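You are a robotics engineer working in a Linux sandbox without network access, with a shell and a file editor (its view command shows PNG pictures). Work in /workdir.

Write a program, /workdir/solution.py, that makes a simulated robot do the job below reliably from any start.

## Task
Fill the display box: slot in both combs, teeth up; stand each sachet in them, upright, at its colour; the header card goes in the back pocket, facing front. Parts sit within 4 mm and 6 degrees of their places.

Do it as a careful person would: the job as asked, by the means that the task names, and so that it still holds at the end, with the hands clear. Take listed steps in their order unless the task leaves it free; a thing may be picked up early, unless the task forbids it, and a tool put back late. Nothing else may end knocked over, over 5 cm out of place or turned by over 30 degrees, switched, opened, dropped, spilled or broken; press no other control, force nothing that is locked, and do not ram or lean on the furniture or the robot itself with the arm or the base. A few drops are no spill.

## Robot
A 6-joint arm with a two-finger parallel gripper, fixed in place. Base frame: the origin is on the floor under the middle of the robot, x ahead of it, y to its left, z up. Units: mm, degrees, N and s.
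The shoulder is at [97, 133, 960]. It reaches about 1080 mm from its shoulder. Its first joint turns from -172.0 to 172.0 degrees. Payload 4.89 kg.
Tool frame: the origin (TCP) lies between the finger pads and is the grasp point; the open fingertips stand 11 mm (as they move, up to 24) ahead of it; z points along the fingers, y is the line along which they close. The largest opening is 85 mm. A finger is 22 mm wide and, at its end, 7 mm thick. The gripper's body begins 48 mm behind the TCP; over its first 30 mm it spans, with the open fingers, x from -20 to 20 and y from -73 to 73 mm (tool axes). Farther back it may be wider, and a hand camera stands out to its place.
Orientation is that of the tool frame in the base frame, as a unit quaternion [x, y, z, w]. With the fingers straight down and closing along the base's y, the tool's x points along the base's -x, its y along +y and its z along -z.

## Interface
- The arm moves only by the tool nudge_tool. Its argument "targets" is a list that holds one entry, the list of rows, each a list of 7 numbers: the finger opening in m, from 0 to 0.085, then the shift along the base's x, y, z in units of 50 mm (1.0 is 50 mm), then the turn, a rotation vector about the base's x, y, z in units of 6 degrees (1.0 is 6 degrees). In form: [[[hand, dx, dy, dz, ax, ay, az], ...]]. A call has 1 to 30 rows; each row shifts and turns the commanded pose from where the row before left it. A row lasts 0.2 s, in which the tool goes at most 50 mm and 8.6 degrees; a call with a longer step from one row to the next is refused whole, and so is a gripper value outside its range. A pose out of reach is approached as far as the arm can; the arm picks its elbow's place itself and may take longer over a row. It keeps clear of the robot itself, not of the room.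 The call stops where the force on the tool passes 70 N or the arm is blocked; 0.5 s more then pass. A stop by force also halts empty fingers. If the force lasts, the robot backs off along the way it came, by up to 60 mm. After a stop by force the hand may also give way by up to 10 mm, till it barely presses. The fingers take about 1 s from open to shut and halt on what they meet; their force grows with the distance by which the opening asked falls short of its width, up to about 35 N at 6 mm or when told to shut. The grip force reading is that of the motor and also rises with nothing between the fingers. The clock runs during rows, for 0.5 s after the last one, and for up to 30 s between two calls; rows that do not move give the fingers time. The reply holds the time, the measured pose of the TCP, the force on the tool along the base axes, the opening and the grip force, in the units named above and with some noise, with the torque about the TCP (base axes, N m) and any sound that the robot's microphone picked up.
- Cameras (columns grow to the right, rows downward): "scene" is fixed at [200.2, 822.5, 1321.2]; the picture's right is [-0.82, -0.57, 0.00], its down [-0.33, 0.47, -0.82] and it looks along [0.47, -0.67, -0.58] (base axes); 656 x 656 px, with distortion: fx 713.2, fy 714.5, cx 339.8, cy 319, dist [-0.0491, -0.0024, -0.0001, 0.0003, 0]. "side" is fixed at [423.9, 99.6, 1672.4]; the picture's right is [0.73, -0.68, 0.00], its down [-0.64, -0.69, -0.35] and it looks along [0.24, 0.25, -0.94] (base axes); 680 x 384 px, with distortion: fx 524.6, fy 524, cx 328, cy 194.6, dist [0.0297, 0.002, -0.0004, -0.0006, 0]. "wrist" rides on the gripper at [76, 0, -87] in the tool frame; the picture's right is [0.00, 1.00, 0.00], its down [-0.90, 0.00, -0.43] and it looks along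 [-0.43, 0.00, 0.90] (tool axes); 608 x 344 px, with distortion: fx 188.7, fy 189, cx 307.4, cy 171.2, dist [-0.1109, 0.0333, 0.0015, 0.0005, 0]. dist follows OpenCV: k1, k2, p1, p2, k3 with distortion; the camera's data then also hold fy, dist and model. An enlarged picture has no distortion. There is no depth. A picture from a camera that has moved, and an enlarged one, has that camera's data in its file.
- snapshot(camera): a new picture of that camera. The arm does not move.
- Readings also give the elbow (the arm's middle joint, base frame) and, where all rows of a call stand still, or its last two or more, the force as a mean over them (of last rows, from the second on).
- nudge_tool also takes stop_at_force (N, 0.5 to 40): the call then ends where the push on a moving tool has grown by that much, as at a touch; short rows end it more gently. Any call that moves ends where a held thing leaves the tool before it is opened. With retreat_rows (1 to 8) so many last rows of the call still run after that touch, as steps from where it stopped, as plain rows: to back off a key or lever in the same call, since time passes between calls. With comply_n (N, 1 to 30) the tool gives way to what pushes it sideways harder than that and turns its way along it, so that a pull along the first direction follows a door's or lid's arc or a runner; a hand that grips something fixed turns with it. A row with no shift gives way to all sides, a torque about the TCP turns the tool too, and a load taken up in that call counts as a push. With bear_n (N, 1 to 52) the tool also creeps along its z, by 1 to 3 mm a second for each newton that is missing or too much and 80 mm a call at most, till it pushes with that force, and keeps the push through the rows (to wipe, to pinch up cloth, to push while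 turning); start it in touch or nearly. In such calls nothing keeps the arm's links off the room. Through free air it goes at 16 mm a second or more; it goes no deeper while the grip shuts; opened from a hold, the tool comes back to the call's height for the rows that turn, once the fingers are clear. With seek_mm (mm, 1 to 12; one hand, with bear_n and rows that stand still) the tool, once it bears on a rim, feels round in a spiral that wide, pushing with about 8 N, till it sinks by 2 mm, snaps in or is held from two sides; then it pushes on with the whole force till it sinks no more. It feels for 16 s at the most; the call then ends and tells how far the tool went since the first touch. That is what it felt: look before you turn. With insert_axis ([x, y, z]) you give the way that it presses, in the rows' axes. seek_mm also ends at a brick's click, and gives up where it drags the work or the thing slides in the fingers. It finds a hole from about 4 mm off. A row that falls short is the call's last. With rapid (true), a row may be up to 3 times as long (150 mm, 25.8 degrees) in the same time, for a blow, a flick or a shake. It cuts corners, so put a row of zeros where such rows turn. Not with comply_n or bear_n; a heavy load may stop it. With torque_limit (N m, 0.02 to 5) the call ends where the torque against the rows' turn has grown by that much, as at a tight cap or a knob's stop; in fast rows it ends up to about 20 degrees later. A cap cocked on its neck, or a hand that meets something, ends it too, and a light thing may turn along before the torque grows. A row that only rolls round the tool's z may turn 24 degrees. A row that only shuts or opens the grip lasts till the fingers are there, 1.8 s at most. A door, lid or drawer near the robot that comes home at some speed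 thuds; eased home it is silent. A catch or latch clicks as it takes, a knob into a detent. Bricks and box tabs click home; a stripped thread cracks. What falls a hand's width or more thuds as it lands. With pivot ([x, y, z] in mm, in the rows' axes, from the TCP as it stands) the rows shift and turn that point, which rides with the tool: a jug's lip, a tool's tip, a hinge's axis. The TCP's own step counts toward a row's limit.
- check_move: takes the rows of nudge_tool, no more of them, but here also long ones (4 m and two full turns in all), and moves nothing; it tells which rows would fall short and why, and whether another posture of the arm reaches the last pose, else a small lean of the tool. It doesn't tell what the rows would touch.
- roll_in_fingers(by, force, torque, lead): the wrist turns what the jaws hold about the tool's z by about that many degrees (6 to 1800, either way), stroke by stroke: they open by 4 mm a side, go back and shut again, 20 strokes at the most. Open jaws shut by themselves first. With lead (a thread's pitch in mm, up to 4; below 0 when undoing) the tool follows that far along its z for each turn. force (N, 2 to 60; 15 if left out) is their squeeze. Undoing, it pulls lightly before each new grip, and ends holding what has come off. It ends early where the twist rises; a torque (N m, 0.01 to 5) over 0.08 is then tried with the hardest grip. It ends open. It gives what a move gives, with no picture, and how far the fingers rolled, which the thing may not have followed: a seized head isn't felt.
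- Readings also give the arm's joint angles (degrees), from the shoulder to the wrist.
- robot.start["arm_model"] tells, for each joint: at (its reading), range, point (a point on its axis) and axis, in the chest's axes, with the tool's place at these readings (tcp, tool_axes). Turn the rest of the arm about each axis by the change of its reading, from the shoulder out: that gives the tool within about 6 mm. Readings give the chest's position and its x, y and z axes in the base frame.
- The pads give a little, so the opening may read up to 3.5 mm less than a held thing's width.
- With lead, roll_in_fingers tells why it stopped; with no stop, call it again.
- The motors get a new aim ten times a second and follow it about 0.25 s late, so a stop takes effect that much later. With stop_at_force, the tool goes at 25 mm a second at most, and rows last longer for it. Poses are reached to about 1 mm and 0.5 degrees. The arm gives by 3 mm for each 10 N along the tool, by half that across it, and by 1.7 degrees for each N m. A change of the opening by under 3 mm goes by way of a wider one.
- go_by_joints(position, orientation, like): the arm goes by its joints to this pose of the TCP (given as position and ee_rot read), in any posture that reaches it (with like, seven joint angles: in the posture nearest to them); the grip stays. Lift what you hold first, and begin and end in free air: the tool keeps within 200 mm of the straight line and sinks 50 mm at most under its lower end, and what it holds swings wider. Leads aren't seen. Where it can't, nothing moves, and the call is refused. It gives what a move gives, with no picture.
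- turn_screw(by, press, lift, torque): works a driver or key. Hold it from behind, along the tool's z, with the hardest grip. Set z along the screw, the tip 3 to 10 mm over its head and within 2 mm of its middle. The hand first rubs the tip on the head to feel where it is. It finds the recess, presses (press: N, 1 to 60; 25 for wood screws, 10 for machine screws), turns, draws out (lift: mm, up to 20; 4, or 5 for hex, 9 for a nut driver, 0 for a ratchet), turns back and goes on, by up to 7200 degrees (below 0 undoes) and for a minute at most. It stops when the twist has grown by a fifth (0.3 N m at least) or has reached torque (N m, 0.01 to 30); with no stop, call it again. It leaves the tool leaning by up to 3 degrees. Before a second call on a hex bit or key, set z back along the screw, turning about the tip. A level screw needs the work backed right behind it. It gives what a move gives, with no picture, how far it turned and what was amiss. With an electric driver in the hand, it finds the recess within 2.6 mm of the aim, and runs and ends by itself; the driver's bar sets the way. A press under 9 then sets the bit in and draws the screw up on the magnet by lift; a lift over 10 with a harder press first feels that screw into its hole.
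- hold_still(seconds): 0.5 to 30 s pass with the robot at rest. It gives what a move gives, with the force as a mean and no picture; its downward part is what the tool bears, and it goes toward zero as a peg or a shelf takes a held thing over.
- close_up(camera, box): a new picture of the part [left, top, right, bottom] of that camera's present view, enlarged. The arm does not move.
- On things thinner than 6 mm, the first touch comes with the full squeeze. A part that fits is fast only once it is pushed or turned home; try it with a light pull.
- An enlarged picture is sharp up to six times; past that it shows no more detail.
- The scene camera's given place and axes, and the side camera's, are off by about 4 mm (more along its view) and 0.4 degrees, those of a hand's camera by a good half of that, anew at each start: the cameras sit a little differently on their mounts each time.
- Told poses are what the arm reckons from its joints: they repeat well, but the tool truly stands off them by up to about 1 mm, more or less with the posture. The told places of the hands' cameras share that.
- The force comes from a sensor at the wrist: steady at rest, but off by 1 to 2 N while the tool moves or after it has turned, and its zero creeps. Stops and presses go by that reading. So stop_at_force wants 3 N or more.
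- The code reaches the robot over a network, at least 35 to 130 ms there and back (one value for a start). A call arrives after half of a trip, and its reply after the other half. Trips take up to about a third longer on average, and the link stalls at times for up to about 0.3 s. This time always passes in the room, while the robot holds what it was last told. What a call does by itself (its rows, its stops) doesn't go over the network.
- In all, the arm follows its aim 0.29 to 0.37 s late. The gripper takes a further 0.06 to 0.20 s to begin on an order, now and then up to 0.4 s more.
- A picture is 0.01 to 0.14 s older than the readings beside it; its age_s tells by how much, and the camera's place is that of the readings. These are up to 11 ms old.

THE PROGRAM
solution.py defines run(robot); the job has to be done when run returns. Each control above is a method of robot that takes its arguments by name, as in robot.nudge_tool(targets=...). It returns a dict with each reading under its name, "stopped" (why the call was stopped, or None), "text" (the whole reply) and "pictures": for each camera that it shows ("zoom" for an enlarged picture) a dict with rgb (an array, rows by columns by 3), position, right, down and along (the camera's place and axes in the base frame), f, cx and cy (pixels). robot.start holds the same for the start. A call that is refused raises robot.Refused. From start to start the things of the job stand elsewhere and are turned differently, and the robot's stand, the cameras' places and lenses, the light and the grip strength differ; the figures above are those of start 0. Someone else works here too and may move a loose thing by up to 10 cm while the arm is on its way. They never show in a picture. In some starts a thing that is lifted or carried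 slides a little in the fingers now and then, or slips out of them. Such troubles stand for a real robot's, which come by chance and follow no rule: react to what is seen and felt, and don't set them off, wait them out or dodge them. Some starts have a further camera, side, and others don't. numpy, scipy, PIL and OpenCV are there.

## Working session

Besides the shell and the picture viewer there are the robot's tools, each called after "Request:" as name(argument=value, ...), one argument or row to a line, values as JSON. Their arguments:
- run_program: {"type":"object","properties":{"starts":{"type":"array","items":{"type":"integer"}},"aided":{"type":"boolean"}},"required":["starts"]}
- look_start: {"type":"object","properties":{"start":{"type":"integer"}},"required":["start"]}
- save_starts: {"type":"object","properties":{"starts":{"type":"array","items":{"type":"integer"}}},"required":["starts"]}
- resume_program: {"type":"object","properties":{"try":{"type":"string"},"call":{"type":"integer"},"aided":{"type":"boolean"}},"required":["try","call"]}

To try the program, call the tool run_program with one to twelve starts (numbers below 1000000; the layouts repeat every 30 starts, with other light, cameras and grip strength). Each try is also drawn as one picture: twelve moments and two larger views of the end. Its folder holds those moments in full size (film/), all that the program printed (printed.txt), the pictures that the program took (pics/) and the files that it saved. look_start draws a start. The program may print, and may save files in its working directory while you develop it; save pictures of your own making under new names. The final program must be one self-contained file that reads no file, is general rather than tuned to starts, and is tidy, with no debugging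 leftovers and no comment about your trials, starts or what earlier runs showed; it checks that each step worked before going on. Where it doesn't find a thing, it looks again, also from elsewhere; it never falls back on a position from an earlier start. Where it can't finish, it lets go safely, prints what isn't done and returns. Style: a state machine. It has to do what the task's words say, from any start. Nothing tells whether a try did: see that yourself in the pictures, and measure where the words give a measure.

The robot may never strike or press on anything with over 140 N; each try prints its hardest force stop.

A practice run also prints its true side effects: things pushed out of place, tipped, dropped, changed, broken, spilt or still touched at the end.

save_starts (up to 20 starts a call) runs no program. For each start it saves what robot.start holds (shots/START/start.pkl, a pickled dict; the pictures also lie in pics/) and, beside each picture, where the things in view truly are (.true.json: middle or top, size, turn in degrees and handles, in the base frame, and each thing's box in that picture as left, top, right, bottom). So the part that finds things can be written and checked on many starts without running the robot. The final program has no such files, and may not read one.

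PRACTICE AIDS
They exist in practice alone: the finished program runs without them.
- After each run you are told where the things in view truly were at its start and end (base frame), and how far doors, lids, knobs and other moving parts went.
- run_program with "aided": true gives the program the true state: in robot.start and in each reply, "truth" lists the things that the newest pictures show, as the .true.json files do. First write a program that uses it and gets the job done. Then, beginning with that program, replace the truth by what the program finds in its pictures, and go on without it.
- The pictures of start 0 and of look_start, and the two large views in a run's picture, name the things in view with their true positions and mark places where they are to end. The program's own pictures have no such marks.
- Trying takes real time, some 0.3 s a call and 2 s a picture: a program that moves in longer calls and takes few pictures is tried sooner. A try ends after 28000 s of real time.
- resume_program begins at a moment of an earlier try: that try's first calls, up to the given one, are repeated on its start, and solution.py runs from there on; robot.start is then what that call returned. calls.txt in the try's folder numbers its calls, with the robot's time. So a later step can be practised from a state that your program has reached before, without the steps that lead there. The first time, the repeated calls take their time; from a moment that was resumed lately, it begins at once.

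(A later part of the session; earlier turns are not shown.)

```bash
cd /workdir/dev; sed -n 205,378p p9_job.py; cat x_comb.py
```

```text
        """A picture of a standing part from just over the grasp, a little to one side of its plane."""
        step = side * KINDS[part.shape].side_step * part.pose[:3, 1]
        return self.look_from(shifted(tool, step + 60 * Z), tool[:3, 3] - 60 * Z, part.corners())

    def look_facing(self, part, side):
        """A picture of one face of a standing part, with both its ends."""
        foot = upright(part)
        point = transform(foot, (0, side * 0.5 * part.shape.size[2], 0))
        return self.look_down(point, heading(foot) - side * 90, part.shape.size[2] + 100, part.corners())

    def look_into_box(self):
        """Two pictures of all that is in the box, which is searched for if it is not where it was."""
        if not self.search_box(self.look_around(self.box.pose[:3, 3], heading(self.front) + 90, 280, 220)):
            self.search_box(self.look_around(self.box.pose[:3, 3], heading(self.front) + 45, 280, 220))
        return [self.look_down(transform(self.front, (x, -30, 0)), heading(self.front) + 90, 240,
                               self.box.corners() + 40 * Z) for x in (-70, 70)]

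    def box_guesses(self, view, believed):
        """Where the box was, then where the view shows its colours and those of the parts in it."""
        yield believed
        pattern = pattern_of(self.box) + [(colour, weight / SLOTS, transform(place.local, points))
                                          for place, part in self.filled.items() if place.shape is not COMB
                                          for colour, weight, points in pattern_of(part)]
        for _, matrix in candidates(pattern, [view], believed[:3, 3], 160, heading(believed) + np.arange(-60, 61, 3), 3.0, 4):
            yield matrix

    def search_box(self, view):
        """Refit the box in a view that shows it whole. Short of a sure fit, the colours decide among the guesses."""
        believed, fits = self.box.pose, []
        for guess in self.box_guesses(view, believed):
            self.box.pose = guess
            agreement = measure(self.box, [view], self.bodies, 14.0)
            if agreement > SURE_FIT:
                return True
            fits.append((colour_match(self.box, [view], self.bodies) + 0.3 * agreement, agreement, self.box.pose))
        _, agreement, best = max(fits, key=lambda fit: fit[0])
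        self.box.pose = best if agreement else believed
        return agreement > 0

    def box_is_there(self):
        return measure(self.box, [self.arm.look(self.box.corners())], self.bodies) or self.handling.box_confirmed

    def confirm(self, place, views):
        """Count the place as filled only if its part is seen in it, in the views or else from close by."""
        part = self.filled.setdefault(place, place.occupant(self.box))

        def sits(views):
            part.local = place.local
            if not measure(part, views, self.bodies):
                return False
            shift, angle = misplacement(part, self.box.pose @ place.local)
            return shift < SHIFT_LIMIT and angle < ANGLE_LIMIT

        if views and sits(views):
            return True
        for side in np.array([1, -1]) * near_side(part):
            view = self.look_facing(place.occupant(self.box), side)
            measure(self.box, [view], self.bodies, 8.0)
            if sits([view]):
                return True
        del self.filled[place]
        return False

    # -- the part in the hand

    def check_grip(self):
        if not self.arm.gripping or self.arm.width > self.kind.width + 2.0:
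            raise Mishap(f"the {self.part.name} is not between the fingers")

    def take_hold(self, over, *way):
        """Go to the first pose, feel the way through the others and shut the fingers."""
        self.travel(over)
        if self.arm.move(*way, step=10, touch=1.5 * TOUCH_FORCE):
            raise Mishap(f"the fingers met something at the {self.part.name}")
        if self.kind.feel:
            self.arm.move(shifted(way[-1], -self.kind.feel * uphill(way[-1])), step=1.2, touch=TOUCH_FORCE)
        self.arm.set_fingers(max(0.0, self.kind.width - SQUEEZE))
        self.check_grip()

    def measure_hold(self):
        """Correct the part's pose in the hand, and return how far it has slid down since the grasp.

        A comb is seen. A sachet is felt, for it thins towards its seam. The card shows it only at a touch.
        """
        self.check_grip()
        grasped = self.handling.grasped
        if self.part.shape is SACHET and self.arm.width < SEAM_WIDTH:
            self.part.local = grasped @ pose(z=inverse(grasped)[2, 3] - SACHET_SIZE[2] - SEAM_REACH)
        if self.part.shape is COMB:
            believed, self.part.local = self.part.local, grasped @ pose(z=-11)
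            view = self.arm.look(self.part.corners())
            if fit_edges(self.part, [view], [], [(3, 1.5, 14, 0, 9, 0)], (3, 0.7, 15, 0.1, 4, 0.3)) < 0.45:
                self.part.local = believed
        return -twist(inverse(grasped) @ self.part.local)[2]

    def hold_is_firm(self):
        """Whether the part still lies in the fingers as it was grasped."""
        steady = abs(self.arm.width - self.handling.width) < WIDTH_CHANGE
        return self.measure_hold() < MAX_SLIDE and steady

    def has_pivoted(self):
        """Whether the part has turned in the fingers, as a long one does when only its end touches."""
        before = self.part.local
        self.measure_hold()
        return abs(twist(inverse(before) @ self.part.local)[4]) > MAX_PIVOT

    def touched_early(self):
        """Whether a touch came with the part believed over the box. It has slid by that much, which is noted."""
        gap = self.part.corners()[:, 2].min() - self.box.corners()[:, 2].max()
        if gap > EARLY_TOUCH:
            self.part.local = self.part.local @ pose(z=-gap)
        return gap > EARLY_TOUCH

    def over_rack(self, height):
        """The tool pose that holds the part so high over the floor of the slot that it came from."""
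        stance = np.eye(4) if self.handling.stance is None else self.handling.stance
        tool = holding(self.handling.origin, height, stance @ inverse(self.part.local), AIR_LEAN)
        if tool is None:
            raise Mishap(f"the rack of the {self.part.name} is out of reach")
        return tool

    def way_in(self):
        tools = placing(self.target, inverse(self.part.local), self.part.shape)
        if tools is None:
            raise Mishap(f"the place of the {self.place.name} is out of reach")
        return tools

    def let_go(self):
        """Open the fingers a little and draw them off the part."""
        self.arm.set_fingers(self.kind.release)
        self.part.attach(None)
        self.arm.move(shifted(self.arm.aim, 50 * uphill(self.arm.aim)), step=15)

    def shove_box(self, tip, turn, way, length):
        """Bring the shut fingertips to a point just short of a wall of the box, and move the box by that wall."""
        hook = leaned(pose(*tip) @ pointing(heading(self.front) + turn) @ pose(z=-FINGERTIP), tip, 25)
        self.box_moved, self.arm.opening = True, 0.0
        if hook is None:
            raise Mishap("the box is out of reach")
        self.travel(hook @ pose(z=-50))
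        self.arm.move(hook, shifted(hook, (HOOK_GAP + length) * way), step=5, touch=2 * TOUCH_FORCE)
        self.box.pose = shifted(self.box.pose, length * way)

    # -- states

    def find_box(self):
        """Look closely at the next spot where the box may be."""
        spot = next(self.box_spots, None)
        if spot is None:
            return self.report
        view = self.look_around(spot, bearing(spot), 320, 400)
        for candidate in box_candidates([view], spot, 330, TABLE_HEIGHTS, 4.0)[:2]:
            self.box = face_box(candidate, [view])
            if self.box:
                return self.calibrate_camera
        return self.find_box

    def calibrate_camera(self):
        """See the box from several sides to learn how the hand camera really sits."""
        for height in (200, 230):
            views = []
            for turn, pitch in ((180, 0), (120, 35), (60, 35), (0, 0), (90, 0)):
                views.append(self.look_down(self.box.pose[:3, 3], heading(self.front) + turn, height + pitch / 2,
                                            self.box.corners(), pitch))
                if not pitch:
                    self.search_box(views[-1])
            box = face_box(self.box, views[-2:])
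            if box and calibrate(box, views, least=3) and calibrate(box, views, least=4):
                self.box, self.places = box, places_in(box)
                return self.survey
        raise Mishap("the pictures of the box do not agree")

    def survey(self):
        """Look round the box from ever more spots, and then from other stances, until every part is found."""

# ---- experiment (inject): let a comb fall on its way, and stop once the combs are dealt with
_carries, _armed = [0], [None]
_carry0 = Job.carry
def _carry(self):
    rng = np.random.default_rng(int(abs(self.robot.start["pictures"]["scene"]["position"][0]) * 100) + SALT)
    which, at = rng.integers(2), rng.uniform(0.0, 0.9)
    if self.part.shape is COMB and _carries[0] == which: _armed[0] = at
    _carries[0] += 1
    return _carry0(self)
_carry.__name__ = "carry"; Job.carry = _carry
SALT = 0
_get0 = _Robot.__getattr__
def _get(s, name):
    call = _get0(s, name)
    def wrapped_call(**k):
        if name == "nudge_tool" and _armed[0] is not None:
            rows = np.array(k["targets"][0]); at = int(_armed[0] * len(rows)); _armed[0] = None
            rows[at:, 0] = 0.008; _log("PRINT dropped at row", at, "of", len(rows))
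            call(targets=[rows[:at + 3].tolist()])
            out = dict(call(targets=[[[0.0] + [0.0] * 6] * 3])); out["stopped"] = "the held thing left the tool"
            _tell(s)
            return out
        return call(**k)
    return wrapped_call
def _tell(s):
    seen, B = {}, _JOB[0].box.pose
    for cam in ("scene", "wrist"):
        for t in s.r.snapshot(camera=cam)["truth"]:
            if t["name"] == "card comb": seen[tuple(t["centre"])] = t
    for t in seen.values(): _log("FALLEN", transform(inverse(B), t["centre"]), "yaw %.0f" % wrapped(t.get("yaw", 0) - heading(B), 180), {k: v for k, v in t.items() if k not in ("box", "name", "centre")})
_Robot.__getattr__ = _get
_choose0, _survey0 = Job.choose, Job.survey
def _choose1(self):
    r = _choose0(self)
    if _carries[0] and (r == self.inspect or self.part.shape is not COMB): _tell(self.robot); _log("PRINT combs", [p.name for p in self.filled]); return None
    return r
def _survey1(self):
    if _carries[0]: _tell(self.robot); _log("PRINT gave up", [p.name for p in self.filled]); return None
    return _survey0(self)
_choose1.__name__ = "choose"; _survey1.__name__ = "survey"; Job.choose = _choose1; Job.survey = _survey1
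def _judge(job): pass
```

```bash
cd /workdir; ls runs/042_start4; for s in 4 5 7 9; do echo "== $s"; grep -E "PRINT|FALLEN" runs/042_start$s/log.txt | cut -c1-230 | head -30; done
```

```text
calls.txt
film
film.png
log.txt
pics
printed.txt
shots.pkl
solution.py
== 4
PRINT dropped at row 4 of 5
FALLEN [-0.  25.4 25.2] yaw 0 {'size': [207.0, 4.0, 42.0], 'yaw': -44.0, 'tilt': 0, 'foot_top_z': [724.0, 766.0]}
FALLEN [ -1.5 -19.1  47.2] yaw 0 {'size': [207.0, 4.0, 42.0], 'yaw': -44.0, 'tilt': 90, 'foot_top_z': [765.0, 769.0]}
PRINT carry: the held thing left the tool
PRINT found 0.98 [ -1.8 -19.3  47.5] yaw 136 tilt 91 lean 89 z [765. 770.] err [0.  0.6 0.3] yaw 0.1 tilt 90/89.0 cpu 5
PRINT rescue open 50 at [-54.9  26.1  21. ] tilt 35 rack tilt 55 cpu 1
PRINT found 0.66 [-0.1 37.6 28.1] yaw 136 tilt 33 lean 33 z [729. 767.] err [ -0.2 -11.5   2.9] yaw 0.4 tilt 0/33.3 cpu 15
PRINT rescue None cpu 12
PRINT the fingers have no room at the fallen comb
PRINT rescue None cpu 12
PRINT rescue open 15 at [-0.  0. 52.] tilt 33 direct cpu 12
PRINT found 0.45 [-64.4  30.   25.2] yaw 136 tilt 11 lean 11 z [723. 766.] err [64.  -4.5 -0. ] yaw 0.2 tilt 0/10.5 cpu 13
PRINT found 0.52 [-21.3  37.3  27.9] yaw 136 tilt 32 lean 32 z [728. 767.] err [ 20.9 -11.6   2.6] yaw -0.0 tilt 0/32.2 cpu 21
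FALLEN [-0.4 25.8 25.2] yaw 0 {'size': [207.0, 4.0, 42.0], 'yaw': -44.0, 'tilt': 0, 'foot_top_z': [724.0, 766.0]}
FALLEN [ -17.6 -167.7  107.2] yaw -89 {'size': [207.0, 4.0, 42.0], 'yaw': -133.0, 'tilt': 90, 'foot_top_z': [724.0, 930.0]}
PRINT gave up ['back comb']
== 5
PRINT dropped at row 1 of 7
FALLEN [ -23.5 -128.4   25. ] yaw 5 {'size': [207.0, 4.0, 42.0], 'yaw': -40.0, 'tilt': 63, 'foot_top_z': [734.0, 757.0]}
FALLEN [ -29.1 -107.2   25. ] yaw 5 {'size': [207.0, 4.0, 42.0], 'yaw': -40.0, 'tilt': 5, 'foot_top_z': [724.0, 766.0]}
PRINT carry: the held thing left the tool
PRINT found 0.66 [ -8.5 -99.4  26. ] yaw 140 tilt 13 lean 13 z [725. 767.] err [-21.1  -5.6   1. ] yaw 0.1 tilt 5/13.4 cpu 18
PRINT rescue None cpu 11
PRINT the fingers have no room at the fallen comb
PRINT rescue None cpu 11
PRINT rescue None cpu 10
PRINT the fingers have no room at the fallen comb
FALLEN [ -23.4 -128.1   25. ] yaw 5 {'size': [207.0, 4.0, 42.0], 'yaw': -40.0, 'tilt': 63, 'foot_top_z': [734.0, 757.0]}
FALLEN [ -29.  -106.8   25. ] yaw 5 {'size': [207.0, 4.0, 42.0], 'yaw': -40.0, 'tilt': 5, 'foot_top_z': [724.0, 766.0]}
PRINT combs []
== 7
PRINT dropped at row 2 of 5
FALLEN [-0.1 25.5 24.3] yaw -1 {'size': [207.0, 4.0, 42.0], 'yaw': -47.0, 'tilt': 0, 'foot_top_z': [724.0, 766.0]}
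FALLEN [ -5.2 -85.7  20.3] yaw -2 {'size': [207.0, 4.0, 42.0], 'yaw': -48.0, 'tilt': 0, 'foot_top_z': [720.0, 762.0]}
PRINT carry: the held thing left the tool
PRINT found 0.90 [ -5.4 -85.9  20.7] yaw 132 tilt 1 lean 0 z [720. 763.] err [0.  0.  0.4] yaw -0.1 tilt 0/0.5 cpu 6
PRINT rescue open 15 at [30.5  0.  52. ] tilt 1 direct cpu 12
PRINT retrieve: the fingers met something at the comb
PRINT found 0.96 [ -5.3 -85.3  20.8] yaw 132 tilt 0 lean 0 z [720. 763.] err [ 0.  -0.2  0.5] yaw -0.1 tilt 0/0.2 cpu 1
PRINT rescue open 15 at [30.5  0.  52. ] tilt 0 direct cpu 11
PRINT retrieve: the fingers met something at the comb
PRINT found 0.98 [ -5.4 -85.   20.8] yaw 132 tilt 0 lean 0 z [720. 763.] err [-0.  -0.3  0.5] yaw -0.2 tilt 0/0.2 cpu 1
PRINT rescue open 15 at [-0.  0. 52.] tilt 0 direct cpu 12
PRINT the fingers have no room at the fallen comb
PRINT rescue open 22 at [-0.  0. 52.] tilt 0 direct cpu 11
PRINT found 1.03 [  -4.8 -100.5   21. ] yaw 132 tilt 0 lean 0 z [721. 763.] err [-0.  -0.1  0.7] yaw -0.2 tilt 0/0.4 cpu 1
PRINT rescue open 22 at [-0.  0. 52.] tilt 0 direct cpu 12
FALLEN [-1.1 25.3 24.1] yaw -1 {'size': [207.0, 4.0, 42.0], 'yaw': -47.0, 'tilt': 0, 'foot_top_z': [724.0, 766.0]}
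FALLEN [ -1.  -34.1  24.1] yaw 0 {'size': [207.0, 4.0, 42.0], 'yaw': 134.0, 'tilt': 0, 'foot_top_z': [724.0, 766.0]}
PRINT combs ['back comb', 'front comb']
== 9
PRINT dropped at row 4 of 6
FALLEN [-0.4 26.1 23.9] yaw 0 {'size': [207.0, 4.0, 42.0], 'yaw': -45.0, 'tilt': 0, 'foot_top_z': [724.0, 766.0]}
FALLEN [  0.1 -46.   23.9] yaw -1 {'size': [207.0, 4.0, 42.0], 'yaw': -46.0, 'tilt': 0, 'foot_top_z': [724.0, 766.0]}
PRINT carry: the held thing left the tool
PRINT found 0.85 [  0.2 -45.3  25.3] yaw 134 tilt 0 lean 0 z [725. 768.] err [-0.1 -0.1  1.4] yaw 0.3 tilt 0/0.1 cpu 5
PRINT rescue open 15 at [-61.   0.  40.] tilt 0 direct cpu 11
PRINT retrieve: the fingers met something at the comb
PRINT found 0.93 [  0.4 -44.8  24.9] yaw 134 tilt 1 lean 1 z [725. 768.] err [-0.2 -0.6  1.1] yaw 0.4 tilt 0/1.3 cpu 1
PRINT rescue open 10 at [60.5  0.  40.1] tilt 15 direct cpu 11
FALLEN [-0.7 25.8 23.8] yaw -1 {'size': [207.0, 4.0, 42.0], 'yaw': -46.0, 'tilt': 0, 'foot_top_z': [724.0, 766.0]}
FALLEN [ -0.8 -34.3  23.8] yaw 0 {'size': [207.0, 4.0, 42.0], 'yaw': 135.0, 'tilt': 0, 'foot_top_z': [724.0, 766.0]}
PRINT combs ['back comb', 'front comb']
```

```bash
cd /workdir/dev; cat p7_plan.py p5_fallen.py; cat monitor.py | head -120
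```

```text
# ---------------------------------------------------------------- how each part is handled

@dataclass(frozen=True)
class Kind:
    """How to handle a kind of part. Heights are those of its foot over the foot of the box."""
    width: float                # between the shut fingers
    opening: float              # of the fingers as they come down round it
    release: float              # and as they leave it
    holds: tuple                # where along it the fingers may take it
    depths: tuple               # of the grasp point under its top, with the hand upright and at full pitch
    max_pitch: float            # of the hand, within the part's plane
    side_step: float            # of the camera, to see its face
    lifted: float               # clear of its rack and its neighbours
    high: float                 # clear of all that is in the box before it
    hover: float                # just over the mouth of its slot
    mouth: float
    seat: float
    search: tuple               # the step aside after it has caught on the mouth
    rack: Shape
    tilt: float = 0.0           # within its plane, if it goes in by one corner
    sway: float = 0.0           # of that corner, to either side of its place
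    max_lean: float = 0.0       # out of its plane, which its rack and its slot leave room for
    feel: float = 0.0           # how far the fingers feel on past the grasp, for what it lies on
    probe: float = 1.0          # the step aside as it feels for the slot of a rack after a fall


KINDS = {
    COMB: Kind(width=4.0, opening=22.0, release=10.0, holds=tuple(PITCH * np.arange(-3, 4)), depths=(-1.0, -1.0),
               max_pitch=55, side_step=0.0, lifted=68.0, high=80.0, hover=60.0, mouth=RIM, seat=FLOOR,
               search=(0.0, 1.2), rack=rack_shape((156, 44, 12)), tilt=4.0, sway=2.0, probe=0.8),
    SACHET: Kind(width=5.0, opening=22.0, release=8.5, holds=(-15.0, 0.0, 15.0), depths=(10.0, 2.0),
                 max_pitch=35, side_step=45.0, lifted=112.0, high=128.0, hover=62.0, mouth=FLOOR + COMB_SIZE[2],
                 seat=FLOOR + SPINE, search=(2.0, 0.0), rack=rack_shape((86, 31, 24)), max_lean=4.0, probe=3.0),
    CARD: Kind(width=3.0, opening=50.0, release=9.0, holds=(-55.0, -28.0, 0.0, 28.0, 55.0), depths=(10.0, 10.0),
               max_pitch=50, side_step=60.0, lifted=62.0, high=130.0, hover=90.0, mouth=RIM, seat=FLOOR,
               search=(0.0, 0.9), rack=rack_shape((126, 26, 22)), tilt=7.0, sway=3.5, max_lean=7.0),
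}
POCKET_PLAY, AIR_LEAN, THROUGH, CORNER_DEPTH = 1.6, 12.0, 10.0, 7.0


@dataclass(eq=False)
class Place:
    """Where a part belongs, in the box's frame."""
    name: str
    shape: Shape
    local: np.ndarray
    colour: str = None

    def suits(self, part):
        return part.shape is self.shape and part.colour == self.colour

    def occupant(self, box):
        """A part that stands exactly in this place."""
        return Body(self.name, self.shape, self.local, self.colour, holder=box)


def places_in(box):
    places = [Place(f"{name} comb", COMB, pose(0, y, FLOOR)) for name, y in zip(("back", "front"), GUIDES_Y)]
    for slot in range(SLOTS):
        colour = box.colour[slot * len(box.colour) // SLOTS]
        local = pose((slot - (SLOTS - 1) / 2) * PITCH, MIDDLE_Y, KINDS[SACHET].seat, rz=90)
        places.append(Place(f"{colour} sachet in slot {slot + 1}", SACHET, local, colour))
    return places + [Place("header card", CARD, pose(0, POCKET_Y, FLOOR))]


def upright(part):
    """The part's pose once the fingers have righted it in its slot."""
    foot = transform(part.pose, (0, 0, 12)) - 12 * Z
    return pose(*foot, rz=heading(part.pose))


def near_side(part):
    """The sign of the part's y that points to the robot."""
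    return np.sign(part.pose[:3, 1] @ (SHOULDER - part.pose[:3, 3]))


def near_end(target):
    """The sign of the pose's x that points to the robot."""
    return np.sign(target[:3, 0] @ (SHOULDER - target[:3, 3]))


def holding(foot, height, grip, max_lean):
    """The tool pose that holds a part with its foot at a height over the pose foot, or None."""
    raised = shifted(foot, height * Z)
    return leaned(raised @ grip, raised[:3, 3], max_lean, raised[:3, 0])


def lean_of(matrix):
    """How far a part leans out of the upright plane."""
    return abs(np.degrees(np.arcsin(matrix[2, 1])))


def picking(foot, grip, kind):
    """The tool poses over the part, at the grasp and with the part lifted, or None."""
    grasp = holding(foot, 0, grip, kind.max_lean)
    if grasp is None:
        return None
    over = shifted(grasp, (kind.depths[0] + FINGERTIP + 16) * Z)
    tools = [leaned(over, over[:3, 3], 6), grasp, holding(foot, kind.lifted - RACK_FLOOR, grip, 2 * kind.max_lean)]
    return None if any(tool is None for tool in tools) else tools


def placing(target, grip, shape):
    """The tool poses with the part high over its place, hovering, through the mouth, and at its deepest.

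    A comb or the card fits its slot closely from end to end. So it goes in by one corner, short of the
    slot's end, and slides to that end before the other corner comes down: three more poses after hovering.
    """
    def held(height, max_lean, motion=np.eye(4)):
        return holding(target, height - kind.seat, motion @ grip, max_lean)

    kind, end = KINDS[shape], near_end(target)
    way, sway = [held(kind.hover, 0)], pose(end * kind.sway)
    if kind.tilt:
        corner = end * shape.size[0] / 2
        tilt = pose(corner, ry=end * kind.tilt) @ pose(-corner)
        way = [held(kind.hover, AIR_LEAN, inverse(sway) @ tilt)]
        way += [held(kind.mouth - CORNER_DEPTH, AIR_LEAN, motion) for motion in (inverse(sway) @ tilt, sway @ tilt, sway)]
    tools = [held(kind.high, AIR_LEAN), *way, held(kind.mouth - THROUGH, kind.max_lean, sway)]
    if any(tool is None for tool in tools):
        return None
    slope = np.tan(np.radians(lean_of(tools[-1] @ inverse(grip))))
    depth = min(kind.mouth - kind.seat, POCKET_PLAY / max(slope, 1e-3))
    return tools + [shifted(tools[-1], (THROUGH - depth) * Z)]


def choose_grip(part, target, bodies):
    """The tool's pose in the part's frame, and the turn of the target, that suit both ends best."""
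    kind, foot = KINDS[part.shape], upright(part)
    pitches = np.arange(-kind.max_pitch, kind.max_pitch + 1, 5)
    turns = (0,) if part.shape is CARD else (0, 180)
    options = []
    for hold, pitch, side in itertools.product(kind.holds, pitches, (0, 180)):
        depth = np.interp(abs(pitch), (0, kind.max_pitch), kind.depths)
        grip = pose(hold, 0, part.shape.size[2] - depth) @ pointing(side, pitch)
        pick = picking(foot, grip, kind)
        for turn in turns if pick else ():
            place = placing(target @ pose(rz=turn), grip, part.shape)
            rolls = place and [posture(tool)[2] for tool in (pick[1], place[-1])]
            if place and max(np.abs(rolls)) < MAX_ROLL - 10:
                leans = sum(lean_of(tool @ inverse(grip)) for tool in (pick[1], place[-1]))
                strain = max(posture(tool)[0] for tool in pick + place) - (MAX_STRETCH - 15)
                swing = abs(rolls[0] - rolls[1]) + abs(rolls[0]) / 4
                cost = max(-pitch, 1.5 * pitch) / 10 + abs(hold) / 25 + 2 * leans + max(strain, 0) / 8 + swing / 60
                options.append((cost, grip, turn, pick + place))
    others = [body for body in bodies if body is not part]
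    for _, grip, turn, tools in sorted(options, key=lambda option: option[0]):
        if clearance(tools, WRIST_SKIN, others) > 3.0:
            return grip, turn
    return None
# ---------------------------------------------------------------- finding a part that has fallen
# For a sachet, the views vote, cell by cell of the space, for colour that no known thing explains, and a plate
# of the label's size is fitted to the votes. A comb shows as a row of teeth. Either is then fitted to its edges.

CELL, FALL_HEIGHT, GUESSES = 5.0, 160.0, 6
CLEAR_EDGES = 0.85          # the share of a comb's fine edges that a picture can show
FALL_SEARCHES = {SACHET: [(6, 5, 6, 0, 5, 0), (0, 6, 3, 8, 0, 5), (3, 2, 3, 3, 3, 2)],
                 COMB: [(11, 4, 22, 0, 0, 1), (0, 8, 4, 16, 0, 0), (2, 2, 2, 4, 2, 1)]}
TO_LABEL = pose(z=(SACHET_SIZE[2] + LABEL_FOOT) / 2)
ON_LABEL = grid(np.linspace(-37, 37, 6), 0, np.linspace(-22, 22, 4))
OFF_LABEL = np.r_[grid((-50, 50), 0, np.linspace(-22, 22, 4)), grid(np.linspace(-37, 37, 5), 0, (-35, 35))]


def explained(view, colour, bodies):
    """One where the view shows that colour on a known thing."""
    mask = np.zeros(view.rgb.shape[:2], np.float32)
    for body in bodies:
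        if body.shape is BOX:
            xs = (body.colour.index(colour) - 1) * STRIPE + np.arange(-34, 35, 2)
            points = np.r_[grid(xs, np.arange(*INNER_Y, 2), FLOOR), grid(xs, -BOX_HALF_Y, np.arange(0, RIM, 2))]
        elif colour == ("green" if body.shape is CARD else body.colour):
            points = body.shape.skin(3.0)
        else:
            continue
        points = transform(body.pose, points)
        columns, rows = view.project(points[view.shows(points, bodies, body)]).astype(int).T
        mask[rows, columns] = 1.0
    return cv2.dilate(mask, np.ones((7, 7)))


def votes_for(colour, points, views, bodies):
    """From 1 where all views show unexplained colour to -1 where none shows the colour; hidden points count as 0."""
    votes = np.zeros(len(points))
    for view in views:
        shade = cv2.morphologyEx(view.colours[colour], cv2.MORPH_CLOSE, np.ones((11, 11)))
        evidence = shade * (2 - 0.85 * explained(view, colour, bodies)) - 1
        seen = view.shows(points, bodies)
        columns, rows = np.round(view.project(points[seen])).astype(int).T
        votes[seen] += evidence[rows, columns] / len(views)
    return votes


def label_poses(votes, cells, count):
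    """Poses of the label that the votes favour: unlike ones among random trials, each bettered by trials round it."""
    def ranked(middles, turns):
        on, off = (map_coordinates(votes, np.moveaxis(middles[:, None] + offsets - cells[0], -1, 0) / CELL, order=1, cval=-1.0)
                   for offsets in (np.einsum("nij,pj->npi", turns.as_matrix(), points) for points in (ON_LABEL, OFF_LABEL)))
        ranks = np.argsort(0.6 * off.mean(axis=1) - on.mean(axis=1))
        return middles[ranks], turns[ranks]

    random = np.random.default_rng(0)
    likely = np.maximum(gaussian_filter(np.maximum(votes, 0) ** 2, 1.5), 1e-6).ravel() ** 2
    middles, turns = ranked(cells[random.choice(len(cells), 60000, p=likely / likely.sum())],
                            Rotation.from_quat(random.normal(size=(60000, 4))))
    for _ in range(count):
        tried = middles[:1], turns[:1]
        for spread in (7.0, 5.0, 4.0, 3.0, 2.0, 1.0):
            parents = np.arange(1500) % min(len(tried[0]), 15)
            scatter = random.normal(0, spread, (2, len(parents), 3))
            tried = ranked(tried[0][parents] + scatter[0] / 2, Rotation.from_rotvec(scatter[1], degrees=True) * tried[1][parents])
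        yield pose(*tried[0][0], *tried[1][0].as_rotvec(degrees=True))
        unlike = (np.linalg.norm(middles - middles[0], axis=1) > 25) | (np.abs(turns.apply(Y) @ turns[0].apply(Y)) < 0.9)
        middles, turns = middles[unlike], turns[unlike]


def sachet_guesses(sachet, views, centre, radius, bodies):
    """Poses for each label that the votes favour, either way up."""
    steps, heights = np.arange(-radius, radius, CELL), np.arange(0, FALL_HEIGHT, CELL)
    cells = grid(steps, steps, heights) + centre
    votes = votes_for(sachet.colour, cells, views, bodies).reshape(len(steps), len(steps), len(heights))
    for label in label_poses(votes, cells, GUESSES):
        yield [label @ pose(ry=turn) @ inverse(TO_LABEL) for turn in (0, 180)]


def comb_guesses(comb, views, centre, radius, bodies):
    """Poses for each row of teeth that is not the other comb's, rolled about the row from one face to the other."""
    rows = [row for height in np.arange(-40, 50, 4) for row in
            candidates(comb_pattern(), views, centre + height * Z, radius, np.arange(0, 180, 2.5), count=8)]
    taken = [body.pose for body in bodies if body.shape is COMB]
    for _, matrix in sorted(rows, key=lambda row: -row[0]):
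        if all(norm(transform(inverse(other), matrix[:3, 3]) * (0.1, 1, 0.5)) > 6 for other in taken):
            taken.append(matrix)
            yield [matrix @ pose(z=COMB_SIZE[2], rx=roll) @ pose(z=-24) for roll in np.arange(-90, 91, 30)]


def fit_fallen(part, guess, views, bodies):
    """The part fitted from a guess, and how well it fits; zero if it is one that is known."""
    def fit(matrix, searches):
        body = Body(part.name, LOOSE[part.shape], matrix, part.colour)
        return body, fit_edges(body, views, bodies, searches, (8, 8, 8, 8, 8, 8))

    loose, agreement = fit(guess, FALL_SEARCHES[part.shape])
    if part.shape is COMB:
        by_teeth = [fit(loose.pose @ pose(teeth * PITCH), []) for teeth in (-1, 0, 1) if agreement > 0.4]
        loose, agreement = max(by_teeth, key=lambda option: option[1], default=(loose, agreement))
        agreement /= CLEAR_EDGES
    else:
        agreement *= ramp(colour_match(loose, views, bodies), 0.0, 0.7) * min(1.0, 1.1 + 0.3 * loose.pose[2, 2])
    inner = transform(loose.pose, part.shape.size * grid((-0.3, 0, 0.3), 0, (0.1, 0.9)))
    known = any(np.median(body.distances(inner)) < 5 for body in bodies if body.shape is part.shape)
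    return loose, 0.0 if known else agreement + 0.1 * (max(misplacement(loose, part.pose)) < 8)


def find_fallen(part, views, centre, radius, bodies):
    """The likeliest pose of a part, as believed or within radius of the centre on the table, and how well it fits."""
    guesses = (comb_guesses if part.shape is COMB else sachet_guesses)(part, views, centre, radius, bodies)
    fitted = {part: 0.0}
    for group in itertools.chain([[part.pose]], itertools.islice(guesses, GUESSES)):
        fits = [fit_fallen(part, guess, views, bodies) for guess in group]
        fitted.update((loose, agreement) for loose, agreement in fits if loose.corners()[:, 2].min() > centre[2] - 8)
        if max(fitted.values()) > SURE_FIT + 0.05:
            break
    best = max(fitted, key=fitted.get)
    return best.pose, fitted[best]


# ================================================================ development monitor
import pickle as _pk, time as _time, traceback as _tb
_LOG = open("log.txt", "w"); _SHOTS = []; _TRUTH = [None]; _STATE = ["start"]
np.set_printoptions(precision=1, suppress=True, linewidth=200)
def _log(*a): print(*a, file=_LOG, flush=True)
_print = print
def print(*a, **k):
    if "file" in k: _print(*a, **k)
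    else: _log("PRINT", *a)
_NAMES = {"comb": "card comb", "green sachet": "mint sachet", "yellow sachet": "chamomile sachet", "red sachet": "hibiscus sachet"}
def _true(body):
    c = transform(body.pose, body.shape.size * (0, 0, .5))
    T = [t for t in (_TRUTH[0] or []) if t["name"] == _NAMES.get(body.name.split(" in ")[0].replace("back ", "").replace("front ", ""), body.name) and "yaw" in t]
    if not T: return ""
    t = min(T, key=lambda t: norm(t["centre"] - c))
    return "err %s yaw %.1f tilt %s/%.1f" % ((c - t["centre"]) @ pose(rz=heading(body.pose))[:3, :3], wrapped(heading(body.pose) - t["yaw"], 180 if body.shape in (COMB, SACHET) else 360), t["tilt"], lean_of(body.pose))
class _Robot:
    def __init__(s, r): s.r = r; s.start = r.start; s.Refused = r.Refused; s.n = 0; s.last = r.start; _TRUTH[0] = r.start.get("truth"); s.seen = {}
    def __getattr__(s, name):
        def call(**k):
            out = getattr(s.r, name)(**k); s.n += 1
            if out.get("truth"): _TRUTH[0] = out["truth"]
            if name == "nudge_tool":
                s.last = out; rows = np.array(k["targets"][0])
                extra = [l for l in out["text"].split("\n") if l.split(":")[0] not in ("time_s", "position", "ee_rot", "contact_force", "torque", "gripper_width", "finger_force", "joint angles", "elbow", "chest position", "chest axes", "joints allow a turn about the tool's z of", "mean force")]
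                _log("    #%d t%.0f n%d d%s -> %s F%s T%s w%.1f q7 %.0f %s" % (s.n, out["time_s"], len(rows), rows[:, 1:4].sum(0) * 50, out["position"], out["contact_force"], out["torque"], out["gripper_width"], out["joint angles"][-1], " | ".join(e[:110] for e in extra)))
            if out.get("pictures"):
                for cam, pic in out["pictures"].items():
                    pic = dict(pic); pic["jpg"] = cv2.imencode(".jpg", pic.pop("rgb"), [cv2.IMWRITE_JPEG_QUALITY, 96, cv2.IMWRITE_JPEG_SAMPLING_FACTOR, cv2.IMWRITE_JPEG_SAMPLING_FACTOR_444])[1]
                    _SHOTS.append(dict(tag=_STATE[0], cam=k.get("camera"), pic=pic, p=s.last["position"], q=s.last["ee_rot"], w=s.last["gripper_width"], t=s.last["time_s"], truth=out.get("truth"), call=s.n, mount=_JOB[0].arm.mount.copy(),
                                       bodies=[(b.name.split(" in ")[0].replace("back ", "").replace("front ", ""), b.colour, b.pose.copy(), "arm" if b.holder is _JOB[0].arm else "box" if b.holder else None) for b in _JOB[0].bodies]))
                    _log("    #%d shot %d f %.0f" % (s.n, len(_SHOTS) - 1, pic["f"]))
            return out
        return call
_JOB = [None]
_fit = fit_edges
def fit_edges(body, views, others, searches, spread):
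    p0 = body.pose.copy(); a = _fit(body, views, others, searches, spread)
    _log("  fit %s v%d agree %.2f colour %.2f moved %s %s" % (body.name.split(" in ")[0].replace("back ", "").replace("front ", ""), len(views), a, colour_match(body, views, others) if body.shape is not LOOSE[COMB] else 0, twist(inverse(p0) @ body.pose), _true(body)))
    return a
_choose = choose_grip
def choose_grip(*a):
    r = _choose(*a); _log("  grip", r and (r[0][:3, 3], Rotation.from_matrix((r[0] @ DOWN)[:3, :3]).as_euler("ZYX", degrees=True), r[1])); return r
_ff = find_fallen
def find_fallen(part, views, centre, radius, bodies):
    t = _time.process_time(); r = _ff(part, views, centre, radius, bodies); b = Body(part.name, part.shape, r[0], part.colour)
    _log("PRINT found %.2f" % r[1], transform(inverse(_JOB[0].box.pose) @ b.pose @ b.shape.middle, (0, 0, 0)), "yaw %.0f tilt %.0f lean %.0f z %s" % (heading(b.pose) % 180, np.degrees(np.arccos(b.pose[2, 2])), lean_of(b.pose), np.round([b.corners()[:, 2].min(), b.corners()[:, 2].max()])), _true(b), "cpu %.0f" % (_time.process_time() - t))
    _SHOTS[-1]["seek"] = (part.colour, centre, b.pose)
    return r
_cp = choose_rescue
def choose_rescue(*a):
    t = _time.process_time(); r = _cp(*a); _log("PRINT rescue", r and "open %.0f at %s tilt %.0f %s" % (r[0].opening, r[1][:3, 3], tilt_of(a[0].pose @ r[1]), "direct" if r[4] is None else "rack tilt %.0f" % tilt_of(r[3] @ r[4] @ r[1])), "cpu %.0f" % (_time.process_time() - t)); return r
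def _wrap(name):
    f = getattr(Job, name)
    def g(self):
        _STATE[0] = name + (" " + self.part.name if self.part else "")
        _log("STATE", _STATE[0], "|", self.place and self.place.name, "cpu %.0f" % _time.process_time())
        r = f(self)
        if name == "calibrate_camera": _log("  mount", np.round(self.arm.mount, 2).tolist())
        return r
    g.__name__ = name; setattr(Job, name, g)
for _n in "STATES".split(): _wrap(_n)
_move = Arm.move
def _mv(self, *targets, **k):
    r = _move(self, *targets, **k)
    if targets and not r: _log("      miss", twist(inverse(targets[-1]) @ self.pose)[:3], np.round(twist(inverse(targets[-1]) @ self.pose)[3:], 2).tolist())
    return r
Arm.move = _mv
def _judge(job):
    if not _TRUTH[0] or not job.box: return
    T = {}
    for cam in ("scene", "wrist"):
        for t in job.robot.snapshot(camera=cam)["truth"]: T[t["name"], tuple(np.round(t["centre"]))] = t
    b = [t for t in T.values() if t["name"] == "display box"][0]
    B = pose(*b["centre"][:2], 720, rz=b["yaw"]); worst = [0, 0]; bad = []
    for p in job.places:
        name = _NAMES.get(p.name.split(" in ")[0].replace("back ", "").replace("front ", ""), p.name)
        c = transform(B @ p.local, p.shape.size * (0, 0, .5)); ts = [t for t in T.values() if t["name"] == name]
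        if not ts: bad.append(p.name + " unseen"); continue
        t = min(ts, key=lambda t: norm(t["centre"] - c)); e = (t["centre"] - c) @ (B @ p.local)[:3, :3]
        yaw = wrapped(t.get("yaw", 0) - heading(B @ p.local), 360 if p.shape is CARD else 180)
        _log("  final", p.name, e, "tilt", t["tilt"], "yaw %.1f" % yaw)
        worst = np.maximum(worst, [norm(e), np.hypot(t["tilt"], yaw)])
        if norm(e) > 4 or np.hypot(t["tilt"], yaw) > 6: bad.append("%s %s %s/%.0f" % (p.name, e, t["tilt"], yaw))
    _log("TRUE", "BAD" if bad else "ok", worst, bad)
def run(robot):
    _JOB[0] = Job(_Robot(robot))
    try: _JOB[0].run(); _judge(_JOB[0])
    except Exception: _log(_tb.format_exc()); _print(_tb.format_exc()[-600:])
    finally: _pk.dump(dict(shots=_SHOTS), open("shots.pkl", "wb"))
```

```bash
cd /workdir; awk '/PRINT rescue open 50/{f=1} f' runs/042_start4/log.txt | grep -v "miss" | cut -c1-190 | head -70; cat dev/t63.py; cat dev/t67.py
```

```text
PRINT rescue open 50 at [-54.9  26.1  21. ] tilt 35 rack tilt 55 cpu 1
    #73 t132 n17 d[-10.5 -51.1 -64.7] -> [831.0, 338.5, 875.4] F[1.0, -0.4, 0.5] T[0.06, 0.13, -0.09] w50.4 q7 63 
    #74 t136 n11 d[ 18.  -18.4 -81.9] -> [849.5, 319.7, 794.0] F[-0.1, 0.0, -0.2] T[-0.03, -0.01, 0.0] w50.4 q7 61 
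    #75 t139 n9 d[ -0.4  -0.1 -10.1] -> [849.6, 320.1, 783.9] F[0.0, -0.3, 0.7] T[0.08, 0.04, 0.02] w50.4 q7 61 
    #76 t141 n3 d[0. 0. 0.] -> [849.5, 320.2, 784.1] F[0.1, 0.0, 0.0] T[0.0, 0.0, -0.01] w42.0 q7 61 
    #77 t143 n6 d[ 0.6  0.6 45. ] -> [850.1, 320.2, 828.7] F[-0.4, 0.2, -0.8] T[-0.08, -0.08, 0.0] w42.0 q7 61 
STATE put_back comb | front comb cpu 28
    #78 t147 n18 d[-156.8  -59.3    7.9] -> [692.8, 261.3, 837.7] F[4.4, 3.9, -0.4] T[-0.3, 0.4, 0.13] w42.0 q7 146 
    #79 t149 n4 d[  0.   -0.  -34.3] -> [692.7, 261.5, 802.3] F[-0.4, -0.2, 0.9] T[-0.07, 0.06, 0.0] w42.0 q7 146 
    #80 t153 n18 d[  0.   -0.1 -35.9] -> [693.0, 261.3, 773.7] F[0.6, -0.2, 0.6] T[0.04, 0.03, 0.04] w42.0 q7 146 stopped in row 17: the force on the tool changed by as much as was asked; th
    #81 t155 n3 d[0. 0. 0.] -> [693.0, 261.3, 773.8] F[0.1, -0.2, -0.7] T[0.1, -0.05, 0.0] w49.7 q7 146 
    #82 t156 n4 d[ 0. -0. 50.] -> [693.1, 261.2, 823.6] F[0.0, 0.0, -1.4] T[0.14, -0.13, -0.03] w49.7 q7 146 
STATE seek comb | front comb cpu 28
    #83 t159 n7 d[ 0.1 -0.1 96.1] -> [693.3, 261.3, 919.1] F[0.4, -0.5, -2.0] T[0.23, -0.14, 0.05] w49.7 q7 146 
    #84 t165 n30 d[144.4 127.4  80.8] -> [836.0, 388.4, 1000.1] F[-12.3, -8.1, -1.9] T[1.16, -1.89, -0.03] w85.2 q7 -28 
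    #85 t166 n1 d[0. 0. 0.] -> [836.0, 388.3, 1000.0] F[-12.6, -7.8, -2.4] T[1.13, -1.93, -0.02] w85.2 q7 -28 
    #86 shot 28 f 211
  fit display box v1 agree 0.97 colour 0.99 moved [-0.1 -0.3 -0.   0.   0.   0. ] err [ 0.7 -0.7  0.3] yaw -0.0 tilt 0/0.0
    #87 t168 n5 d[-64.5  30.2 -40.6] -> [772.0, 418.4, 959.9] F[-11.5, -8.2, -2.2] T[1.16, -1.77, -0.01] w85.2 q7 -25 
    #88 shot 29 f 451
    #89 t170 n5 d[100.8 -97.2  -0. ] -> [872.3, 320.7, 959.3] F[-12.1, -8.2, -2.4] T[1.16, -1.86, -0.06] w85.2 q7 -33 
    #90 shot 30 f 452
    #91 t173 n10 d[-291.6   56.7  -19.9] -> [579.8, 377.6, 939.7] F[-11.6, -8.5, -2.0] T[1.21, -1.78, -0.03] w85.2 q7 -22 
    #92 shot 31 f 204
    #93 t175 n6 d[  38.5 -161.9    0. ] -> [618.5, 216.0, 940.3] F[-11.8, -7.2, -2.5] T[1.03, -1.81, -0.03] w85.2 q7 -38 
    #94 shot 32 f 194
    #95 t177 n6 d[163.5 -32.6  -0.1] -> [782.2, 182.9, 939.6] F[-11.9, -7.7, -2.2] T[1.1, -1.83, -0.02] w85.2 q7 -42 
    #96 shot 33 f 204
    #97 t179 n7 d[-51.9 147.7   0. ] -> [730.8, 331.0, 939.6] F[-11.9, -8.1, -1.6] T[1.15, -1.84, 0.0] w85.2 q7 -30 
    #98 shot 34 f 220
  fit comb v4 agree 0.11 colour 0.19 moved [ 0.3  0.6  0.5 -0.4  0.   0.1] err [  1.6   9.3 -81. ] yaw -89.5 tilt 90/0.3
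  fit comb v4 agree 0.11 colour 0.15 moved [ 5.5  4.4  0.5 -0.9 -0.   0. ] err [  0.8   5.3 -81. ] yaw -89.5 tilt 90/0.8
  fit comb v4 agree 0.11 colour 0.22 moved [ 0.3  0.6  0.7 -0.3  0.   0.1] err [ -4.4   9.4 -80.8] yaw -89.5 tilt 90/0.2
  fit comb v4 agree 0.09 colour 0.10 moved [-3.4  2.6 -2.3 -0.9  0.  -0.2] err [ -8.2  19.6 -83.8] yaw -89.7 tilt 90/0.9
  fit comb v4 agree 0.09 colour 0.15 moved [-4.5  4.5  1.5 -0.9 -0.  -0.2] err [  2.8   5.4 -80.1] yaw -89.7 tilt 90/0.8
  fit comb v4 agree 0.11 colour 0.19 moved [-0.7  0.7  1.1 -0.3 -0.   0.1] err [  6.6   9.4 -80.4] yaw -89.4 tilt 90/0.2
  fit comb v4 agree 0.08 colour 0.07 moved [-4.6  2.7 -1.6 -0.7 -0.  -0.2] err [  2.6  19.6 -83.1] yaw -89.7 tilt 90/0.6
  fit comb v4 agree 0.34 colour 0.00 moved [ 4.1 -5.5  0.3 -3.7  0.5 -0.9] err [-3.9  1.8  6.5] yaw -166.0 tilt 90/1.0
  fit comb v4 agree 0.25 colour 0.00 moved [ -1.5  -5.5 -11.7   4.1  -1.1  -0. ] err [ -1.8 -21.   19.7] yaw -179.9 tilt 0/85.9
  fit comb v4 agree 0.57 colour 0.00 moved [-0.2 14.2 -4.6 25.  -1.1  0.8] err [ -0.3 -11.9   3.4] yaw -179.7 tilt 0/35.0
  fit comb v4 agree 0.51 colour 0.00 moved [ 0.4  1.  -0.1  1.4 -0.4  0.1] err [-21.5 -11.5   2.9] yaw -179.4 tilt 0/33.6
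  fit comb v4 agree 0.56 colour 0.00 moved [ 0.2  1.2 -0.3  1.7 -0.2  0. ] err [ -0.2 -11.6   2.8] yaw -179.5 tilt 0/33.3
  fit comb v4 agree 0.50 colour 0.00 moved [ 0.1  1.  -0.3  1.4 -0.2  0.1] err [ 21.1 -11.7   2.9] yaw -179.5 tilt 0/33.6
  fit comb v4 agree 0.76 colour 0.00 moved [-0.9 22.2 -3.  29.2 -0.2  1. ] err [-0.4 -0.3 -0.7] yaw -180.0 tilt 0/0.8
  fit comb v4 agree 0.70 colour 0.00 moved [ 0.  -0.3 -0.6 -0.6 -0.2  0.2] err [-21.9  -0.2  -1.2] yaw -179.7 tilt 0/1.4
  fit comb v4 agree 0.76 colour 0.00 moved [-0.1 -0.3 -0.7 -0.5 -0.1  0.2] err [-0.6 -0.4 -1.4] yaw -179.8 tilt 0/1.3
  fit comb v4 agree 0.68 colour 0.00 moved [-0.1 -0.3 -0.7 -0.5 -0.1  0.2] err [20.8 -0.4 -1.4] yaw -179.8 tilt 0/1.3
  fit comb v4 agree 0.75 colour 0.00 moved [ -1.    5.4 -11.1  -1.3  -0.    1.2] err [-0.6 -0.4 -1.3] yaw -179.8 tilt 0/1.3
  fit comb v4 agree 0.70 colour 0.00 moved [ 0.2  0.1  0.1 -0.1 -0.1  0.1] err [-21.9  -0.3  -1.3] yaw -179.7 tilt 0/1.4
  fit comb v4 agree 0.75 colour 0.00 moved [ 0.  -0.1 -0.1  0.  -0.1  0.1] err [-0.6 -0.4 -1.4] yaw -179.8 tilt 0/1.3
  fit comb v4 agree 0.66 colour 0.00 moved [-0.  -0.1 -0.1  0.1 -0.1  0. ] err [20.8 -0.5 -1.4] yaw -179.8 tilt 0/1.3
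  fit comb v4 agree 0.29 colour 0.00 moved [ -1.1   1.3 -16.7   0.7   0.3   1.2] err [-0.4  4.5 -3.8] yaw -179.8 tilt 0/30.7
  fit comb v4 agree 0.06 colour 0.00 moved [-1.8  0.4 21.3 -2.5  1.1  2.1] err [ -1.7 -21.4  23.1] yaw -178.9 tilt 0/57.4
  fit comb v4 agree 0.07 colour 0.00 moved [ -1.3   5.8  15.8 -18.3  -0.3  -3.4] err [ -0.4 -18.   25.2] yaw 178.2 tilt 0/71.4
  fit comb v4 agree 0.28 colour 0.00 moved [ -1.9   8.5 -23.3   4.5   0.2   1. ] err [ -1.2 -18.5  21.9] yaw 178.8 tilt 0/85.3
  fit comb v4 agree 0.57 colour 0.00 moved [ -0.2  20.5 -24.7  24.4  -1.1   0.8] err [ -0.3 -11.8   3.7] yaw -179.7 tilt 0/35.6
  fit comb v4 agree 0.51 colour 0.00 moved [ 0.4  1.4 -0.6  2.1 -0.5  0.1] err [-21.5 -11.5   2.8] yaw -179.4 tilt 0/33.5
  fit comb v4 agree 0.56 colour 0.00 moved [ 0.2  1.5 -0.7  2.2 -0.2  0.1] err [ -0.2 -11.6   2.8] yaw -179.5 tilt 0/33.4
  fit comb v4 agree 0.50 colour 0.00 moved [ 0.1  1.4 -0.6  2.  -0.2  0.1] err [ 21.1 -11.7   2.9] yaw -179.5 tilt 0/33.6
  fit comb v4 agree 0.57 colour 0.00 moved [ -0.1  -4.9 -28.7  -3.3  -1.    1.1] err [ -0.2 -11.2   3.1] yaw -179.6 tilt 0/33.3
  fit comb v4 agree 0.53 colour 0.00 moved [ 0.3 -0.2 -0.3 -0.2 -0.3  0.1] err [-21.5 -11.4   2.9] yaw -179.4 tilt 0/33.4
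  fit comb v4 agree 0.56 colour 0.00 moved [ 0.  -0.1 -0.3 -0.  -0.   0. ] err [ -0.2 -11.5   2.9] yaw -179.6 tilt 0/33.3
  fit comb v4 agree 0.50 colour 0.00 moved [-0.1 -0.3 -0.4 -0.3  0.2  0. ] err [ 21.1 -11.6   3. ] yaw -179.7 tilt 0/33.5
  fit comb v4 agree 0.77 colour 0.00 moved [ -0.9  -8.7 -27.   -1.3  -0.1   1.2] err [-0.5 -0.4 -1.3] yaw -179.8 tilt 0/1.3
  fit comb v4 agree 0.70 colour 0.00 moved [ 0.   0.   0.1 -0.1 -0.1  0. ] err [-21.9  -0.3  -1.3] yaw -179.7 tilt 0/1.4
  fit comb v4 agree 0.75 colour 0.00 moved [-0.1 -0.1 -0.1 -0.   0.   0. ] err [-0.6 -0.4 -1.4] yaw -179.8 tilt 0/1.3
  fit comb v4 agree 0.66 colour 0.00 moved [-0.1 -0.1 -0.2  0.  -0.  -0. ] err [20.8 -0.5 -1.4] yaw -179.8 tilt 0/1.3
  fit comb v4 agree 0.77 colour 0.00 moved [ -0.8 -33.1 -16.  -31.1   0.1   1.4] err [-0.5 -0.4 -1.5] yaw -179.7 tilt 0/1.1
  fit comb v4 agree 0.70 colour 0.00 moved [ 0.  -0.1  0.1 -0.2 -0.   0.1] err [-21.8  -0.4  -1.4] yaw -179.6 tilt 0/1.3
  fit comb v4 agree 0.75 colour 0.00 moved [-0.2 -0.1  0.1 -0.2  0.1 -0.1] err [-0.6 -0.4 -1.4] yaw -179.8 tilt 0/1.3
from devlib import *
ims=[]
for r in runs(sys.argv[1]):
    S=[s for s in load(r) if s['tag'].startswith('seek')]
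    s=S[int(sys.argv[2])]; im=(255*(s['pic']['rgb'][...,::-1]/255)**0.8).astype(np.uint8); im=cv2.resize(im,(500,283)); cv2.putText(im,r,(5,18),0,0.55,(0,255,255),1,cv2.LINE_AA); ims.append(im)
save(ims,3)
from combcases import *
import pickle
out={}
for run,V,B,T,part,centre in cases(sys.argv[1],sys.argv[2:]):
    t=time.time(); m,a=find_fallen(part,V,centre,160,B); A=load(run)
    slot=[b[2] for s in A if s['tag'].startswith('lift') for b in s['bodies'] if b[3]=='arm']
    st=[s for s in A if s['tag'].startswith('approach')]
    slots=[b[2] for b in st[0]['bodies'] if b[0]=='comb']
    out[run]=(m,[(b.name,b.colour,b.pose,b.h) for b in B],slots)
    print(run,'agree %.2f'%a,'err',(transform(m,(0,0,21))-T['centre'])@B[0].pose[:3,:3],'yaw %.1f'%wrapped(heading(m)-T['yaw'],180),'tilt %.0f/%d'%(np.degrees(np.arccos(m[2,2])),T['tilt']),'t %.0f'%(time.time()-t),flush=True)
pickle.dump(out,open('/tmp/comb_%s_%s.pkl'%(sys.argv[1],sys.argv[2]),'wb'))
```

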